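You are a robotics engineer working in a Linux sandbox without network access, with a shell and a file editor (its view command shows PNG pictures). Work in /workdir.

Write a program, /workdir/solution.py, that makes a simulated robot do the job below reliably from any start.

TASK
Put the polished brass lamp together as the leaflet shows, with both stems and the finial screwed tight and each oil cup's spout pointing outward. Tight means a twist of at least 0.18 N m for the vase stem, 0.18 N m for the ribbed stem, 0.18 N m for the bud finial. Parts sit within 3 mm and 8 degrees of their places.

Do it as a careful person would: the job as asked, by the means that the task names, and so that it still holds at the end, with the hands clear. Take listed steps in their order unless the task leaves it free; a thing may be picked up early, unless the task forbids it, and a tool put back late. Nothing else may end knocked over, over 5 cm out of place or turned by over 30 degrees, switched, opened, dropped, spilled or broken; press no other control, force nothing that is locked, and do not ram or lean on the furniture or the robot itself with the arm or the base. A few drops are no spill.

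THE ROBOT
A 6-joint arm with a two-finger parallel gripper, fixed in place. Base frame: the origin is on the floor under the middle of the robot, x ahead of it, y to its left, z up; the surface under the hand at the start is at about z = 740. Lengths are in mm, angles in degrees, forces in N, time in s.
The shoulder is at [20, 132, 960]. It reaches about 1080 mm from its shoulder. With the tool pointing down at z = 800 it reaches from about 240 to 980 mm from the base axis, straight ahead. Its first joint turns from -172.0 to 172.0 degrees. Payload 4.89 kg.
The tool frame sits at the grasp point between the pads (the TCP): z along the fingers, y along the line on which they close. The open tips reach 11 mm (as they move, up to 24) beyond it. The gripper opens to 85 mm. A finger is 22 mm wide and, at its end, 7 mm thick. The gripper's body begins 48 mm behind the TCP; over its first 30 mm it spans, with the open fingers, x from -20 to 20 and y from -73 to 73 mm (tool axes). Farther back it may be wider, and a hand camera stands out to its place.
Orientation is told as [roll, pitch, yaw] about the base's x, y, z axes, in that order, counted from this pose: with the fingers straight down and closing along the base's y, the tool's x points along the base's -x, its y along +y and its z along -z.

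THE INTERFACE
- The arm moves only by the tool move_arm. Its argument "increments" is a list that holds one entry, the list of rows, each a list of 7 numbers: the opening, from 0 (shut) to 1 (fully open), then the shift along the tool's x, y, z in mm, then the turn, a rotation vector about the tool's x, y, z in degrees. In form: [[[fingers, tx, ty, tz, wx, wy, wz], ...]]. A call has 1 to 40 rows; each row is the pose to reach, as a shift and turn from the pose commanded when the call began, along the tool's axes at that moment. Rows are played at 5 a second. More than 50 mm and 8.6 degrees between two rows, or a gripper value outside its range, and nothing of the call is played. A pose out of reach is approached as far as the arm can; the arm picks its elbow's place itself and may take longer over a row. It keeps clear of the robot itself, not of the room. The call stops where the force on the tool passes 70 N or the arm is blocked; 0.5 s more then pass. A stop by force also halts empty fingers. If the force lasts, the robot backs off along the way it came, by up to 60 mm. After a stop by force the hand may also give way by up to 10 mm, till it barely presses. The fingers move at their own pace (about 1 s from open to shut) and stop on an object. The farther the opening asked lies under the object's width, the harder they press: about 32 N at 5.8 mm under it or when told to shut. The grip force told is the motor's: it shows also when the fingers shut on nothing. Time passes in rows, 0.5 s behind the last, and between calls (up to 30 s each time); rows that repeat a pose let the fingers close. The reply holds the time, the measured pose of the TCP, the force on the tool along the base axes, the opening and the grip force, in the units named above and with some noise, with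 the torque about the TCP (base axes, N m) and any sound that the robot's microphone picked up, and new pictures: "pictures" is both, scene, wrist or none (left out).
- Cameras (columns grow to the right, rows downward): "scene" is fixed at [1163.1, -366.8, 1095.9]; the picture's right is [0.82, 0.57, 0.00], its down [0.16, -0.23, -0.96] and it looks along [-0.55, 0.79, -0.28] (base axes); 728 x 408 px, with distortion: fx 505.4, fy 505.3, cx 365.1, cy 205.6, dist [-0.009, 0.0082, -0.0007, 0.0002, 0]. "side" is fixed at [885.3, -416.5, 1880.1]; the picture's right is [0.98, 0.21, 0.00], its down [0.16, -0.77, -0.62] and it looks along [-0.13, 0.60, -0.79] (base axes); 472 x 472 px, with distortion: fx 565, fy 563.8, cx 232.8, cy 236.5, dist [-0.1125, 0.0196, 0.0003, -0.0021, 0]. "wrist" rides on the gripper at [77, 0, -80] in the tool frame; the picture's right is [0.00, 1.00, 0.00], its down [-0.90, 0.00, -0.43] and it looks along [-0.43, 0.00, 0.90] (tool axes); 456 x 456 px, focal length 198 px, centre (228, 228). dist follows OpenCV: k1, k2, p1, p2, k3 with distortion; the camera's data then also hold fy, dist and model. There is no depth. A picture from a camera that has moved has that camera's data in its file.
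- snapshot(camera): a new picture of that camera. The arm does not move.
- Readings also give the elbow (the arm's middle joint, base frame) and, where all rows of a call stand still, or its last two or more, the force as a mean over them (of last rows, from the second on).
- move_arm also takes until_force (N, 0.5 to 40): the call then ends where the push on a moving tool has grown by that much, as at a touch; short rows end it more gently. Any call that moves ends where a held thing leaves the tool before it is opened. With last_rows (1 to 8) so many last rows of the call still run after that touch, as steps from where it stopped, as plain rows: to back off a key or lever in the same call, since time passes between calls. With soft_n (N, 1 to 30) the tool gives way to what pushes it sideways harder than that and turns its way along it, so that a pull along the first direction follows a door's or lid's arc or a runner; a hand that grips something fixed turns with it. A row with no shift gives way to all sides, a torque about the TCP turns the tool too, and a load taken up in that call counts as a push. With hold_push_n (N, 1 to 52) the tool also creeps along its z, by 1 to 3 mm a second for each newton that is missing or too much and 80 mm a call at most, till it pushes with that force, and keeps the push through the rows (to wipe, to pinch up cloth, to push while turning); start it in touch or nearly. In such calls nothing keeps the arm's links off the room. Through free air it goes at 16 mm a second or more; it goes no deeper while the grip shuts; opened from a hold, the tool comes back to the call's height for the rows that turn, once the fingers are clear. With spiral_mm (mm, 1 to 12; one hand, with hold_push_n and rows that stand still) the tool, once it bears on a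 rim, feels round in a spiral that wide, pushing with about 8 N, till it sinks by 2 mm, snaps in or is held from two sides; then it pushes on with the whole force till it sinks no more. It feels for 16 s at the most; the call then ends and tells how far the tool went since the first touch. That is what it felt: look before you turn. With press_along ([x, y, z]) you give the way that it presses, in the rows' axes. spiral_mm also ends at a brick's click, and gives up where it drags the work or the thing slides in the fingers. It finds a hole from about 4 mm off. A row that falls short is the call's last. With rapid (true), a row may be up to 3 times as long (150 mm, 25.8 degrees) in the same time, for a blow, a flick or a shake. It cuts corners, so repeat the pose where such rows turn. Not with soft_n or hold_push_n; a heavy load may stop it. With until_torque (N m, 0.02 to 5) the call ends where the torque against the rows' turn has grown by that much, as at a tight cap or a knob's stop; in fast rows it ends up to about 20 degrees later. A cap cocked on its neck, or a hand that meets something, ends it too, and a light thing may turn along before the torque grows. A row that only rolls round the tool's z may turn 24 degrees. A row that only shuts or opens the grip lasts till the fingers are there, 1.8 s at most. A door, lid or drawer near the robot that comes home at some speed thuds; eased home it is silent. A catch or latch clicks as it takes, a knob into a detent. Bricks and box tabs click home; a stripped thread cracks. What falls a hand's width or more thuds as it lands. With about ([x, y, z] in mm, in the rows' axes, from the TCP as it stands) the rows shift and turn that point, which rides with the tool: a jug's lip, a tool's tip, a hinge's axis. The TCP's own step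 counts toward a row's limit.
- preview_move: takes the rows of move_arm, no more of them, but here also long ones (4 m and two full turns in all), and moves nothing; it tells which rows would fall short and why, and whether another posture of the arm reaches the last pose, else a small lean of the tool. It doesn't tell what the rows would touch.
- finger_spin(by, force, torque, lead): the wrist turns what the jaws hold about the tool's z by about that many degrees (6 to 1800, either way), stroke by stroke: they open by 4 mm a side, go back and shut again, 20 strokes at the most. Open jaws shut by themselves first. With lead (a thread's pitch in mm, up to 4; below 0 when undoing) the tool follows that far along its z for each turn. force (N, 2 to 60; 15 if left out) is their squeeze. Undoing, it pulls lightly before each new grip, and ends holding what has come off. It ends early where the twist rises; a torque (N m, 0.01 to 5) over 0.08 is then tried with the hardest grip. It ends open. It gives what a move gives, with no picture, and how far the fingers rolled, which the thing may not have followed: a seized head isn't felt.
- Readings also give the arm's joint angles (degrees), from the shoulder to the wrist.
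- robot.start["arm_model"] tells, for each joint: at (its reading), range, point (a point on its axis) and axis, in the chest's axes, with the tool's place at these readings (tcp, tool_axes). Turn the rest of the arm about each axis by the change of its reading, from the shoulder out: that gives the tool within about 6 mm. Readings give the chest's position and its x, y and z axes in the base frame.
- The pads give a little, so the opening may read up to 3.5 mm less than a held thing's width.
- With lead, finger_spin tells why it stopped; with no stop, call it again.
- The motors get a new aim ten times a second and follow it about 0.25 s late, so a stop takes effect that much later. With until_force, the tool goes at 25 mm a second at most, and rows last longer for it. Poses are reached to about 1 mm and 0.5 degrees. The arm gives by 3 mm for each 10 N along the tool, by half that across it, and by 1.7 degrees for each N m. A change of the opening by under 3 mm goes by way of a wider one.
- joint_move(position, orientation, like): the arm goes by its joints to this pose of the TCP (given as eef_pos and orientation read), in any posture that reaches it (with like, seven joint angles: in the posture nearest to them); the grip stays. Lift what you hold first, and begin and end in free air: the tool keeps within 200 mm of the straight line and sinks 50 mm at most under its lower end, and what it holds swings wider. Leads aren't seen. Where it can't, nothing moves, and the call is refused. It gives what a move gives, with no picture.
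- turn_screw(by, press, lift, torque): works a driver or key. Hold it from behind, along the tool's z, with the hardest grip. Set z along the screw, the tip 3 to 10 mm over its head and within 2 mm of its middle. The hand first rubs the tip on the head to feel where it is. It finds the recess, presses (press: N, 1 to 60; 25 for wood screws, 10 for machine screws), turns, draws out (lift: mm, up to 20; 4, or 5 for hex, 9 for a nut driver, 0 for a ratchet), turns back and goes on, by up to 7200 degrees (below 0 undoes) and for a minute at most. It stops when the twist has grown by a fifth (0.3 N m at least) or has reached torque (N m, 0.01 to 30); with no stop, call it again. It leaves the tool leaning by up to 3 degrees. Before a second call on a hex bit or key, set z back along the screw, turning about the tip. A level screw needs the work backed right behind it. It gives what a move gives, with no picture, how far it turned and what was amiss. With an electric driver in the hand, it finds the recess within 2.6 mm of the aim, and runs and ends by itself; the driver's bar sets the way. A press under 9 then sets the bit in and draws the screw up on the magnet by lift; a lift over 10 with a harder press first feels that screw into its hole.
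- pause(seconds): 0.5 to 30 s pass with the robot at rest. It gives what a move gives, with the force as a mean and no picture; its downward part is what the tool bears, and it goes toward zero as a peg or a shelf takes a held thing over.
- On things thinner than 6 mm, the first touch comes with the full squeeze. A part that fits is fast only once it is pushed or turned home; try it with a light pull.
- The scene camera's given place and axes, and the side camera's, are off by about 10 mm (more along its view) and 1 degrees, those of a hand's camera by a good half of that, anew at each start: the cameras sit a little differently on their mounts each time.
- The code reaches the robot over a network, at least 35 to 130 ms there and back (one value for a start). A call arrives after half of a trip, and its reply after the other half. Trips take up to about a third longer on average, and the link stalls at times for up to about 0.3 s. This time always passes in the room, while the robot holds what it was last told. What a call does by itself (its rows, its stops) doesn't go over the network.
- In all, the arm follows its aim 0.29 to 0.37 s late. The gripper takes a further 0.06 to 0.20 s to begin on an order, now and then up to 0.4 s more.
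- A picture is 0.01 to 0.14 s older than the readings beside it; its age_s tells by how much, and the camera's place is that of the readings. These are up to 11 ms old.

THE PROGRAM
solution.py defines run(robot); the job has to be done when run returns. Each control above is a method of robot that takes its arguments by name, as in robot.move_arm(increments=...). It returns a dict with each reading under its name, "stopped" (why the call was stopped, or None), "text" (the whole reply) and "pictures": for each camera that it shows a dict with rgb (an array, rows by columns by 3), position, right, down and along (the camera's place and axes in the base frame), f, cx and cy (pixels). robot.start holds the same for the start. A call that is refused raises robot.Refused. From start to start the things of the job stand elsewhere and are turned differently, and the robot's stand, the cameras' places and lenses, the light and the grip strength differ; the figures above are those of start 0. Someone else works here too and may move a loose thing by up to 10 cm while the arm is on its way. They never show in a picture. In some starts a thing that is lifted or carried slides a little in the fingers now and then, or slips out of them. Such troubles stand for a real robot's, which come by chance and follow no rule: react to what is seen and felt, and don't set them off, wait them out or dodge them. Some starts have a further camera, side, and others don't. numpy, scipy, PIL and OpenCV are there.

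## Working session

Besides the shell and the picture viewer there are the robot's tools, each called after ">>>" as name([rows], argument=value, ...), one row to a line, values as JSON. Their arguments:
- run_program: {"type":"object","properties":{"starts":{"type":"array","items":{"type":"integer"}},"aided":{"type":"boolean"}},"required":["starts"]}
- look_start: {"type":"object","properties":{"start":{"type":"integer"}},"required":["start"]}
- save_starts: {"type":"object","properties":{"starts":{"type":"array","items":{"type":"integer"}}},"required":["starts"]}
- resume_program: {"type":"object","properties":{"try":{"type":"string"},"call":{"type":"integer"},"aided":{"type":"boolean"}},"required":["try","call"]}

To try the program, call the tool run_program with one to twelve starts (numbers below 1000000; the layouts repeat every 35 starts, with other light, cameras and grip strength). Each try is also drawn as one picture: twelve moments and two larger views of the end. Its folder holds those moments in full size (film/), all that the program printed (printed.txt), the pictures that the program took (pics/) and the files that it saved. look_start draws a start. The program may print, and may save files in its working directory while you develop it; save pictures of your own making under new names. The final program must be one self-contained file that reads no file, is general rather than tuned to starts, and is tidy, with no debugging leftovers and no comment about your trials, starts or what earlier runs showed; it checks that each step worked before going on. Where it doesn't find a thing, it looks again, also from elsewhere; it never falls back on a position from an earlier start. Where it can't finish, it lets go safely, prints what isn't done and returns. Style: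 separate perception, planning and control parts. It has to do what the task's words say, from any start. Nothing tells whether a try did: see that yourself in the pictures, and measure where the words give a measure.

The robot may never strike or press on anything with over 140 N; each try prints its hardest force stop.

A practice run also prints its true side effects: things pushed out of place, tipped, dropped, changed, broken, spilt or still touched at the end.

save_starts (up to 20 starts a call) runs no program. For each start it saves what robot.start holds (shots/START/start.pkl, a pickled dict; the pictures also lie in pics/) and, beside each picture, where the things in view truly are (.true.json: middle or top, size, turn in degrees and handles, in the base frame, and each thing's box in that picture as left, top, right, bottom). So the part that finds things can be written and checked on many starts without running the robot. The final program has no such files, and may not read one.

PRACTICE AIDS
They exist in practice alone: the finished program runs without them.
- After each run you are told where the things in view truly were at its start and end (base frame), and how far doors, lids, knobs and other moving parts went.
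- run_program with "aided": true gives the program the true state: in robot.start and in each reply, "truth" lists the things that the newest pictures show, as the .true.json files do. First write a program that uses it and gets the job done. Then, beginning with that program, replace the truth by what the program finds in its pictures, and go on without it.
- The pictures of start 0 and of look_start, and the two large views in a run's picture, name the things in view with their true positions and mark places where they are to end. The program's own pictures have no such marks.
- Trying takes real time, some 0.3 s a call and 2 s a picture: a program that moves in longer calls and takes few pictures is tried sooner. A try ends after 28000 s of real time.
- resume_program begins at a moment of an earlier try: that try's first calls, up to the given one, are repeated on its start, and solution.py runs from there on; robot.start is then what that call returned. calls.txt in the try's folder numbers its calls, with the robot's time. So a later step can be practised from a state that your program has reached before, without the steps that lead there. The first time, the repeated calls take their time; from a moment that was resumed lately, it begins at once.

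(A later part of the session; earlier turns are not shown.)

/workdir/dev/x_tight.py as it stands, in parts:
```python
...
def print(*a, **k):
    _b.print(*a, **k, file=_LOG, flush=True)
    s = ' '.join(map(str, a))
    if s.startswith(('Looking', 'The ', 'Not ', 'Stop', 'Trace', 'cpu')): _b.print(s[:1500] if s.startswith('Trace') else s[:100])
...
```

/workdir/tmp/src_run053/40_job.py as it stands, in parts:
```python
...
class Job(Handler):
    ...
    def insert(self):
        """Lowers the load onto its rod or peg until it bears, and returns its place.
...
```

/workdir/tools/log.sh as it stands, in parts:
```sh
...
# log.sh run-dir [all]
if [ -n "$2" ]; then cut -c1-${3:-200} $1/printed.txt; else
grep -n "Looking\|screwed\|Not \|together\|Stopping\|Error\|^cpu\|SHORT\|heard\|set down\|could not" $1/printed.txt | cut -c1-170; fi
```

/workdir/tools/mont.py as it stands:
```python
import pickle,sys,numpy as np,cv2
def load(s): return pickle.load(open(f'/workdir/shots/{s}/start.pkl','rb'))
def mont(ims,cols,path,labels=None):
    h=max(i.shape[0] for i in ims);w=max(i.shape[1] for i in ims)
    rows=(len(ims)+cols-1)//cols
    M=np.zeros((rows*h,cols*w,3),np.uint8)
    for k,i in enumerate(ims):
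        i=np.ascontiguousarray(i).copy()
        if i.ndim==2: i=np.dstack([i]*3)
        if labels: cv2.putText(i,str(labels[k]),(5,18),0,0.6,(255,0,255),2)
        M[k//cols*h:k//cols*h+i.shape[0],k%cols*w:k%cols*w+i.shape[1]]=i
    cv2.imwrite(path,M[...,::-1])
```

```bash
cd /workdir && python - <<'EOF'
import sys; sys.path.insert(0,'tools')
from mont import mont
import cv2
ns=[379,406,412,415,435,438,464,470,473]
ims=[cv2.imread(f'runs/055_start265/pics/{n:03d}_wrist.png')[...,::-1] for n in ns]
mont(ims,3,'tmp/m265.png',ns)
EOF
cat dev/debug.py; ls dev
```

```text
# ---------------- dev only ----------------
import pickle as _pk, time as _time, traceback as _tb
np.set_printoptions(precision=2, suppress=True, linewidth=200)
_KINDS = {k.name: k for k in ORDER}
_VIEWS = []
_S = dict(job=None, truth=None)
def _truth_part(t):
    k = _KINDS[t['name']]; c = np.array(t['centre'], float)
    yaw = t['yaw'] + {'oil cup': -90, 'five-armed ring': -90, 'lipped bowl': 54}.get(k.name, 0)
    if k is CUP: c = c - 4.5 * heading(np.array(float(yaw)))
    if k is RING: c = c - 6.3 * heading(np.array(float(yaw)))
    c[2] = t['foot_top_z'][0]
    return c, yaw, t['tilt']
def _match(part):
    T = [t for t in (_S['truth'] or []) if t['name'] == part.kind.name]
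    return min(T, key=lambda t: np.linalg.norm(np.array(t['centre']) - part.middle())) if T else None
def _err(part):
    t = _match(part)
    if not t: return ''
    if t['tilt'] > 15 or part.tipped:
        c = part.pose.apply(np.array([[4.5 * (part.kind is CUP), 0, part.kind.height / 2]]))[0]
        return f"err {c - t['centre']} tilt {part.pose.tilt:.0f} true {t['tilt']}"
    c, yaw, tilt = _truth_part(t)
    return f"err {part.pose.p - c}" + (f" yaw {wrap(part.pose.yaw - yaw, part.kind.period):.1f}" if part.kind.period else '') + (f" tilt {tilt}" if tilt else '')
def _big(part):
    t = _match(part)
    if not t: return False
    if t['tilt'] > 15 or part.tipped: return abs(part.pose.tilt - t['tilt']) > 5
    c, yaw, tilt = _truth_part(t)
    return np.linalg.norm(c - part.pose.p) > 2.5 or abs(tilt - part.pose.tilt) > 2.5
def _held(job): return Part(job.load.kind, job.arm.pose.then(job.load.pose))
def _now(): return _S['job'].arm.reading['t']
_SKIP = ('t:', 'eef', 'orient', 'contact', 'wrist_t', 'width', 'gripper_f', 'joint', 'elbow', 'chest', 'truth')
def _extra(r): return ' | '.join(l.split(';')[0] for l in r['text'].split('\n') if not l.startswith(_SKIP + ('mean', 'joints allow')))[:300]
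def _patch(cls, name, before=None, after=None):
    f = getattr(cls, name) if cls else globals()[name]
    def g(*a, **k):
        if before: before(*a, **k)
        r = f(*a, **k)
        if after: after(r, *a, **k)
        return r
    if cls: setattr(cls, name, g)
    else: globals()[name] = g
def _after_call(r, arm, control, **k):
    rd = arm.reading; job = _S['job']
    if rd.get('truth'): _S['truth'] = rd['truth']
    ex = _extra(rd)
    if control != 'move_arm' or (rd['stopped'] and 'as much as was asked' not in rd['stopped']) or 'heard' in ex or 'reach' in ex or 'spiral_mm' in k:
        print(f"      [{rd['t']}] {control} {rd['eef_pos']} w {rd['width']} F {rd['contact_force']} {ex}")
    if job and job.load and _S.get('trace') and (arm.width < 5 or _big(_held(job))):
        print(f"      [{rd['t']}] held w {rd['width']} z {_held(job).pose.p[2]-TABLE:.1f} {_err(_held(job))}")
_call = Arm.call
def _logged_call(arm, control, **k):
    try: _call(arm, control, **k)
    finally: _after_call(None, arm, control, **k)
Arm.call = _logged_call
_move = Arm.move
def _logged_move(arm, *w, **k):
    try: _move(arm, *w, **k)
    except Setback as s:
        if 'short' in str(s): print('SHORT', arm.pose.p, [x.p for x in w], arm.reading['text'][:900])
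        raise
Arm.move = _logged_move
def _picture(self):
    r = self.robot.snapshot(camera='wrist')
    if r.get('truth'): _S['truth'] = r['truth']
    if hasattr(_S['job'], 'load'): _VIEWS.append(dict(t=_now(), picture=r['pictures']['wrist'], hand=tuple(self.pose), width=self.width, truth=r.get('truth'),
                       stage=[f.name for f in _tb.extract_stack()[-9:-1] if f.name != 'g'], mount=_S['job'].mount,
                       parts=[(p.kind.name, tuple(p.pose)) for p in _S['job'].others()],
                       load=_S['job'].load and (_S['job'].load.kind.name, tuple(_S['job'].load.pose))))
    return r['pictures']['wrist']
Arm.picture = _picture
_patch(Job, '__init__', before=lambda job, robot: _S.update(job=job))
def _show_survey(r, job):
    print(f"[{_now()}] survey done, {len(_VIEWS)} pictures, leaflet {job.table.leaflet.pose.p} {job.table.leaflet.pose.yaw:.0f}")
    for p in job.loose:
        if id(p) not in _S.setdefault('seen', {}): _S['seen'][id(p)] = p; print('    ', p.kind.name, p.pose.p, _err(p))
_patch(Job, 'survey', after=_show_survey)
_patch(None, 'fit_mount', after=lambda r, *a: print('mount', r.mount, r.support, r.pose.p))
_patch(None, 'fit_outline', after=lambda r, *a, **k: _S.update(fit=r))
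def _fit(): f = _S['fit']; return f"support {f.support:.2f}/{f.count}"
_patch(Job, 'locate', after=lambda r, job, part: print(f"[{_now()}] located {part.kind.name} {part.pose.p} {_fit()} {_err(part)}"))
def _lean(R): return np.degrees(np.arcsin(R[2, 0]))
_patch(Job, 'squeeze', after=lambda r, job, part, grasp: print(f"[{_now()}]   grip w {job.arm.width}/{grasp.width:.0f} F {job.arm.reading['gripper_force']} tilt {_lean(grasp.pose.R):.0f}>{_lean(grasp.setting):.0f} gap {grasp.gap:.1f} roll {roll_of(grasp.pose):.0f} hover {_fit()} {_S['fit'].pose.p-part.pose.p}"))
_patch(Job, 'insert', after=lambda r, job: print(f"[{_now()}]   inserted {_held(job).pose.p - r.p} {_err(_held(job))}"))
_patch(Job, 'set_down', after=lambda r, job: print(f"[{_now()}]   set down {job.loose[-1].pose.p} {_err(job.loose[-1])}"))
_patch(Job, 'measure_ring', after=lambda r, job: print(f"[{_now()}]   ring {job.ring.pose.p-job.lamp[0].pose.p} {_fit()} {_err(job.ring)}"))
_patch(Job, 'follow_lamp', after=lambda r, job, v, tol: print(f"[{_now()}]   lamp {r} {_fit()} fit {_S['fit'].pose.p-job.lamp[0].pose.p} {wrap(_S['fit'].pose.yaw-job.lamp[0].pose.yaw):.1f} {_err(job.lamp[0])}"))
_patch(Job, 'turn_error', after=lambda r, job, p: print(f"[{_now()}]   {p.kind.name} turned {r and round(r,1)} nominal {_err(p)}"))
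_run = run
def run(robot):
    t0 = _time.process_time()
    try:
        _dev_setup()
        _run(robot)
    except _Stop:
        pass
    except Exception:
        print(_tb.format_exc())
    print('cpu', round(_time.process_time() - t0), 'sim', _now(), 'setbacks', _S['job'].setbacks)
    _pk.dump(_VIEWS, open('views.pkl', 'wb'))
class _Stop(Exception): pass
def _stop(*a, **k): raise _Stop()
def _dev_setup(): pass
base.py
cal1.py
debug.py
ex1.py
ex2.py
ex3.py
ex4.py
ex5.py
fit2.py
lib.py
mk_worlds.py
mock.py
shapefit.py
t_crown.py
t_kin.py
unw.py
vis.py
x_caught.py
x_drop.py
x_faults.py
x_insert.py
x_over.py
x_probe.py
x_pull.py
x_quiet.py
x_slide.py
x_survey.py
x_tight.py
x_tip.py
x_tipfin.py
x_trace.py
x_twist.py
```

View /workdir/tmp/m265.png

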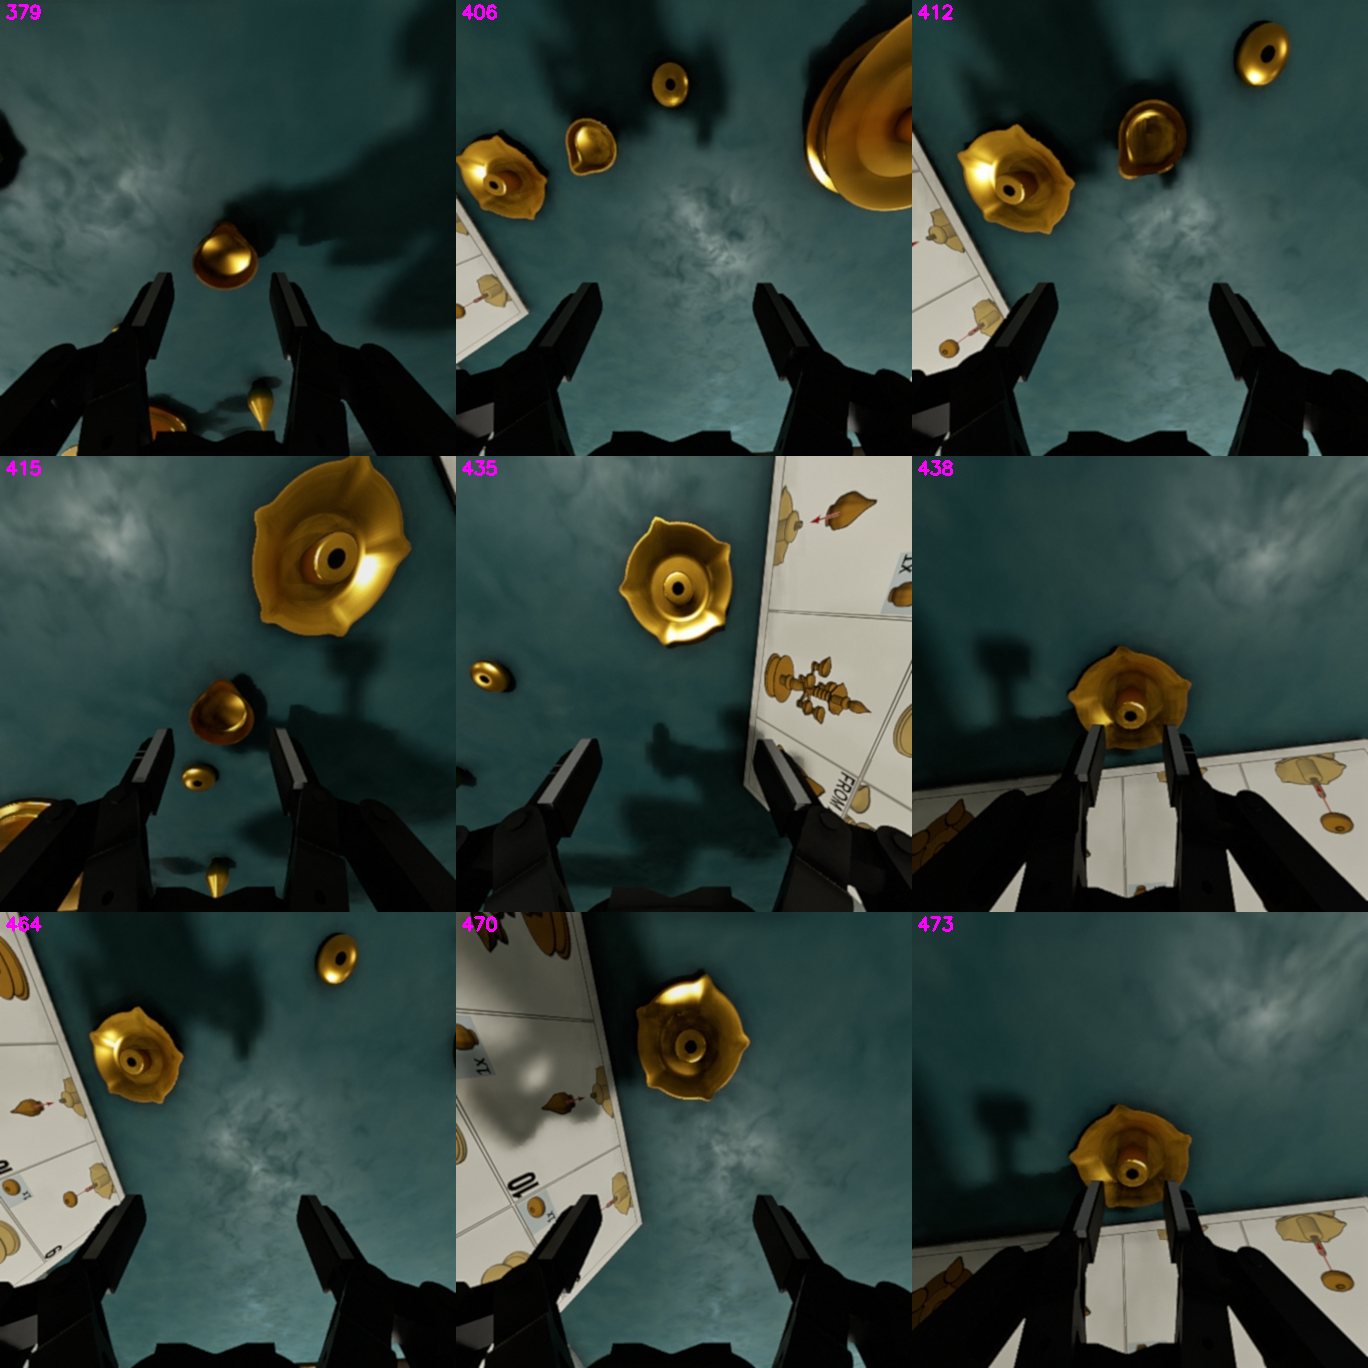

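```bash
cd /workdir && cat > solution.py <<'EOF'
def run(robot):
    print(robot.start["text"])
    print("stopped:", robot.start["stopped"])
EOF
```

```text
(no output)
```

>>> resume_program(try="055_start265", call=394)

```text
start 265: the program ran to its end; ended at 1003 s after 0 calls; force stops 0; side effects: lamp bowl is still touched; picture: runs/056_start265/film.png
truly, at the start (base frame, mm): lamp foot middle [551.0, -19.0, 779.0], turned -6.0 degrees; drip plate middle [687.0, 231.0, 751.0], turned 80.0 degrees; large bead middle [708.0, 98.0, 747.0], turned -1.0 degrees; five-armed ring middle [1044.0, 341.0, 751.0], turned 164.0 degrees; oil cup middle [634.0, -366.0, 754.0], turned -134.0 degrees; oil cup middle [973.0, -343.0, 754.0], turned 11.0 degrees; oil cup middle [563.0, -212.0, 754.0], turned -32.0 degrees; oil cup middle [843.0, -181.0, 754.0], turned 83.0 degrees; oil cup middle [759.0, -265.0, 754.0], turned -17.0 degrees; lipped bowl middle [844.0, 5.0, 752.0], turned 53.0 degrees; small bead middle [706.0, 32.0, 746.0], turned -56.0 degrees; vase stem middle [716.0, 359.0, 781.0], turned -113.0 degrees; ribbed stem middle [830.0, 129.0, 785.0], turned 115.0 degrees; bud finial middle [637.0, -199.0, 761.0], turned 0.0 degrees
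truly, at the end (base frame, mm): lamp foot middle [551.0, -19.0, 779.0], turned -6.0 degrees; drip plate middle [550.0, -18.0, 783.0], turned 51.0 degrees; large bead middle [550.0, -18.0, 801.0], turned -11.0 degrees; five-armed ring middle [556.0, -18.0, 870.0], turned 107.0 degrees; oil cup middle [483.0, 3.0, 879.0], turned -108.0 degrees; oil cup middle [551.0, 51.0, 879.0], turned 179.0 degrees; oil cup middle [509.0, -76.0, 879.0], turned -37.0 degrees; oil cup middle [618.0, 2.0, 879.0], turned 107.0 degrees; oil cup middle [591.0, -77.0, 879.0], turned 35.0 degrees; lipped bowl middle [934.0, -12.0, 752.0], turned 51.0 degrees; small bead middle [749.0, -74.0, 746.0], turned -65.0 degrees; vase stem middle [551.0, -19.0, 850.0], turned 177.0 degrees; ribbed stem middle [551.0, -19.0, 926.0], turned 67.0 degrees; bud finial middle [637.0, -199.0, 761.0], turned 0.0 degrees; leaflet middle [1096.0, -35.0, 873.0], turned -91.0 degrees
t: 1002.7
eef_pos: [933.8, -12.4, 773.9]
orientation: [-0.2, 0.0, -10.2]
contact_force: [-0.5, 1.0, 0.0]
mean force: [0.01, 0.04, 0.01]
wrist_torque: [-0.03, 0.04, 0.02]
width: 21.7
gripper_force: 43.8
joint angles: [-9.6, 66.2, 0.0, 40.9, 107.2, 90.2, 0.6]
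elbow: [449.9, -56.7, 1131.7]
joints allow a turn about the tool's z of: [170.0, -170.0]
chest position: [0.0, 0.1, 960.2]
chest axes: [[1.0, 0.0, 0.0], [0.0, 1.0, 0.0], [0.0, 0.0, 1.0]]
stopped: None
```

>>> resume_program(try="055_start265", call=395)

```text
start 265: the program ran to its end; ended at 1004 s after 0 calls; force stops 0; side effects: lamp bowl is still touched; picture: runs/057_start265/film.png
truly, at the start (base frame, mm): lamp foot middle [551.0, -19.0, 779.0], turned -6.0 degrees; drip plate middle [687.0, 231.0, 751.0], turned 80.0 degrees; large bead middle [708.0, 98.0, 747.0], turned -1.0 degrees; five-armed ring middle [1044.0, 341.0, 751.0], turned 164.0 degrees; oil cup middle [634.0, -366.0, 754.0], turned -134.0 degrees; oil cup middle [973.0, -343.0, 754.0], turned 11.0 degrees; oil cup middle [563.0, -212.0, 754.0], turned -32.0 degrees; oil cup middle [843.0, -181.0, 754.0], turned 83.0 degrees; oil cup middle [759.0, -265.0, 754.0], turned -17.0 degrees; lipped bowl middle [844.0, 5.0, 752.0], turned 53.0 degrees; small bead middle [706.0, 32.0, 746.0], turned -56.0 degrees; vase stem middle [716.0, 359.0, 781.0], turned -113.0 degrees; ribbed stem middle [830.0, 129.0, 785.0], turned 115.0 degrees; bud finial middle [637.0, -199.0, 761.0], turned 0.0 degrees
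truly, at the end (base frame, mm): lamp foot middle [551.0, -19.0, 779.0], turned -6.0 degrees; drip plate middle [550.0, -18.0, 783.0], turned 51.0 degrees; large bead middle [550.0, -18.0, 801.0], turned -11.0 degrees; five-armed ring middle [556.0, -18.0, 870.0], turned 107.0 degrees; oil cup middle [483.0, 3.0, 879.0], turned -108.0 degrees; oil cup middle [551.0, 51.0, 879.0], turned 179.0 degrees; oil cup middle [509.0, -76.0, 879.0], turned -37.0 degrees; oil cup middle [618.0, 2.0, 879.0], turned 107.0 degrees; oil cup middle [591.0, -77.0, 879.0], turned 35.0 degrees; lipped bowl middle [934.0, -12.0, 764.0], turned 51.0 degrees; small bead middle [749.0, -74.0, 746.0], turned -65.0 degrees; vase stem middle [551.0, -19.0, 850.0], turned 177.0 degrees; ribbed stem middle [551.0, -19.0, 926.0], turned 67.0 degrees; bud finial middle [637.0, -199.0, 761.0], turned 0.0 degrees; leaflet middle [1096.0, -35.0, 873.0], turned -91.0 degrees
t: 1004.5
eef_pos: [933.6, -12.4, 786.1]
orientation: [-0.2, 0.0, -10.2]
contact_force: [-0.1, 0.9, -1.8]
mean force: [0.02, 0.22, -1.75]
wrist_torque: [0.0, 0.04, 0.02]
width: 21.7
gripper_force: 43.8
joint angles: [-9.6, 65.5, 0.0, 40.6, 106.1, 90.2, 0.6]
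elbow: [446.9, -55.7, 1136.7]
joints allow a turn about the tool's z of: [170.0, -170.0]
chest position: [0.0, 0.1, 960.2]
chest axes: [[1.0, 0.0, -0.0001], [0.0, 1.0, 0.0], [0.0001, 0.0, 1.0]]
stopped: None
```

>>> resume_program(try="055_start265", call=396)

```text
start 265: the program ran to its end; ended at 1006 s after 0 calls; force stops 0; side effects: lamp bowl is still touched; picture: runs/058_start265/film.png
truly, at the start (base frame, mm): lamp foot middle [551.0, -19.0, 779.0], turned -6.0 degrees; drip plate middle [687.0, 231.0, 751.0], turned 80.0 degrees; large bead middle [708.0, 98.0, 747.0], turned -1.0 degrees; five-armed ring middle [1044.0, 341.0, 751.0], turned 164.0 degrees; oil cup middle [634.0, -366.0, 754.0], turned -134.0 degrees; oil cup middle [973.0, -343.0, 754.0], turned 11.0 degrees; oil cup middle [563.0, -212.0, 754.0], turned -32.0 degrees; oil cup middle [843.0, -181.0, 754.0], turned 83.0 degrees; oil cup middle [759.0, -265.0, 754.0], turned -17.0 degrees; lipped bowl middle [844.0, 5.0, 752.0], turned 53.0 degrees; small bead middle [706.0, 32.0, 746.0], turned -56.0 degrees; vase stem middle [716.0, 359.0, 781.0], turned -113.0 degrees; ribbed stem middle [830.0, 129.0, 785.0], turned 115.0 degrees; bud finial middle [637.0, -199.0, 761.0], turned 0.0 degrees
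truly, at the end (base frame, mm): lamp foot middle [551.0, -19.0, 779.0], turned -6.0 degrees; drip plate middle [550.0, -18.0, 783.0], turned 51.0 degrees; large bead middle [550.0, -18.0, 801.0], turned -11.0 degrees; five-armed ring middle [556.0, -18.0, 870.0], turned 107.0 degrees; oil cup middle [483.0, 3.0, 879.0], turned -108.0 degrees; oil cup middle [551.0, 51.0, 879.0], turned 179.0 degrees; oil cup middle [509.0, -76.0, 879.0], turned -37.0 degrees; oil cup middle [618.0, 2.0, 879.0], turned 107.0 degrees; oil cup middle [591.0, -77.0, 879.0], turned 35.0 degrees; lipped bowl middle [934.0, -12.0, 764.0], turned 51.0 degrees; small bead middle [749.0, -74.0, 746.0], turned -65.0 degrees; vase stem middle [551.0, -19.0, 850.0], turned 177.0 degrees; ribbed stem middle [551.0, -19.0, 926.0], turned 67.0 degrees; bud finial middle [637.0, -199.0, 761.0], turned 0.0 degrees; leaflet middle [1096.0, -35.0, 873.0], turned -91.0 degrees
t: 1005.8
eef_pos: [933.6, -12.4, 786.0]
orientation: [-0.2, 0.0, -10.2]
contact_force: [-0.1, 0.9, -1.8]
mean force: [0.06, 0.17, -1.78]
wrist_torque: [0.0, 0.04, 0.02]
width: 21.7
gripper_force: 43.8
joint angles: [-9.6, 65.5, 0.0, 40.6, 106.1, 90.2, 0.6]
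elbow: [446.9, -55.7, 1136.7]
joints allow a turn about the tool's z of: [170.0, -170.0]
chest position: [0.0, 0.1, 960.2]
chest axes: [[1.0, 0.0, -0.0001], [0.0, 1.0, 0.0], [0.0001, 0.0, 1.0]]
stopped: None
```

```bash
cd /workdir && cp tmp/solution_052.py solution.py && for r in 053 054 055; do for d in runs/${r}_start*; do cmp -s $d/solution.py solution.py || echo "DIFFERS $d"; done; done
ls -d runs/05[345]_start* | wc -l
echo "together: $(grep -l 'The lamp is together' runs/05[345]_start*/printed.txt | wc -l)"
echo "slipped:"; grep -c "slipped in the fingers" runs/05[345]_start*/printed.txt | grep -v ":0"
echo "other setbacks:"; grep -H "Looking again" runs/05[345]_start*/printed.txt | grep -v "slipped in the" | sed 's#runs/##; s#/printed.txt##' | cut -c1-120
echo "twists:"; grep -ho "down to [0-9.]*" runs/05[345]_start*/printed.txt | sort | uniq -c
grep -n -A14 "^def lamp_site" solution.py
python -m py_compile solution.py && echo compiles; grep -n -i "truth\|open(\|pickle\|imwrite\|TODO\|debug" solution.py; awk 'length>100' solution.py | wc -l; sed -n 1,40p solution.py
```

```text
35
together: 35
slipped:
runs/053_start241/printed.txt:1
runs/053_start242/printed.txt:1
runs/053_start250/printed.txt:1
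runs/054_start258/printed.txt:2
runs/054_start261/printed.txt:2
runs/055_start265/printed.txt:1
runs/055_start273/printed.txt:2
runs/055_start275/printed.txt:2
other setbacks:
053_start248:Looking again: the fingers did not close properly on the oil cup
053_start250:Looking again: something has been moved near the oil cup
053_start251:Looking again: something has been moved near the oil cup
054_start255:Looking again: the oil cup is not where it was
054_start260:Looking again: the place of the oil cup is out of reach
054_start261:Looking again: stopped in row 3: the held thing left the tool; the commanded pose is now the measured one
054_start262:Looking again: something has been moved near the small bead
054_start264:Looking again: the oil cup is not under the hand
054_start264:Looking again: the oil cup is not under the hand
055_start265:Looking again: something has been moved near the ribbed stem
055_start265:Looking again: stopped in row 5: the force on the tool passed its limit at 70 N (the readings are from afte
055_start266:Looking again: the large bead is not under the hand
055_start266:Looking again: the oil cup did not come to its seat
055_start266:Looking again: the lipped bowl did not come to its seat
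055_start266:Looking again: the bud finial did not come tight
055_start267:Looking again: the bud finial did not come to its seat
055_start270:Looking again: the bud finial did not come to its seat
055_start273:Looking again: something has been moved near the oil cup
055_start274:Looking again: the bud finial is not under the hand
055_start275:Looking again: the oil cup is not under the hand
twists:
      2 down to 0.34
      3 down to 0.35
      2 down to 0.37
      1 down to 0.40
      1 down to 0.41
      2 down to 0.42
      2 down to 0.43
      2 down to 0.44
      2 down to 0.45
      3 down to 0.46
      2 down to 0.47
      1 down to 0.48
     82 down to 0.50
1250:def lamp_site(foot):
1251-    """Where the lamp is built: where its foot stands, unless some of it would be out of reach."""
1252-    offset = (foot.pose.p - SHOULDER) * [1, 1, 0]
1253-    span = np.linalg.norm(offset)
1254-    excess = span - np.clip(span, *LAMP_SPANS)
1255-    return foot.pose.p - unit(offset) * excess if abs(excess) > 5 else foot.pose.p
1256-
1257-
1258-def is_handy(part, others, site, leaflet, hand):
1259-    """Whether the part can be taken from straight above when its turn comes."""
1260-    later = [other for other in others if ORDER.index(other.kind) >= ORDER.index(part.kind)]
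1261-    room = Room(later + lamp_before(part.kind, site), leaflet)
1262-    return (flat_distance(part.pose.p, site) > FOOT.radius + part.kind.radius + 12
1263-            and plan_upright_grasp(room, part, hand) is not None)
1264-
compiles
0
"""Puts the brass lamp together as its leaflet shows.

Order of the leaflet: foot, drip plate, large bead, vase stem, five-armed ring, ribbed stem,
five oil cups, lipped bowl, small bead, bud finial.

The file has five parts: shapes, perception, planning, control, and the job itself.
Lengths are in mm, angles in degrees, forces in N and torques in N m.
"""
import re
from dataclasses import dataclass
from functools import cached_property, partial
from typing import NamedTuple

import cv2
import numpy as np
from scipy import ndimage, sparse
from scipy.sparse.csgraph import dijkstra
from scipy.spatial import cKDTree
from scipy.spatial.transform import Rotation

TABLE = 740.0
UP = np.array([0.0, 0.0, 1.0])


class Setback(Exception):
    """A step did not work; the job looks again and repeats it."""


# ======================================================================================
# Shapes
# ======================================================================================

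def wrap(angle, period=360.0):
    return (angle + period / 2) % period - period / 2


def heading(angle):
    angle = np.radians(angle)
    return np.stack([np.cos(angle), np.sin(angle), np.zeros_like(angle)], -1)
```

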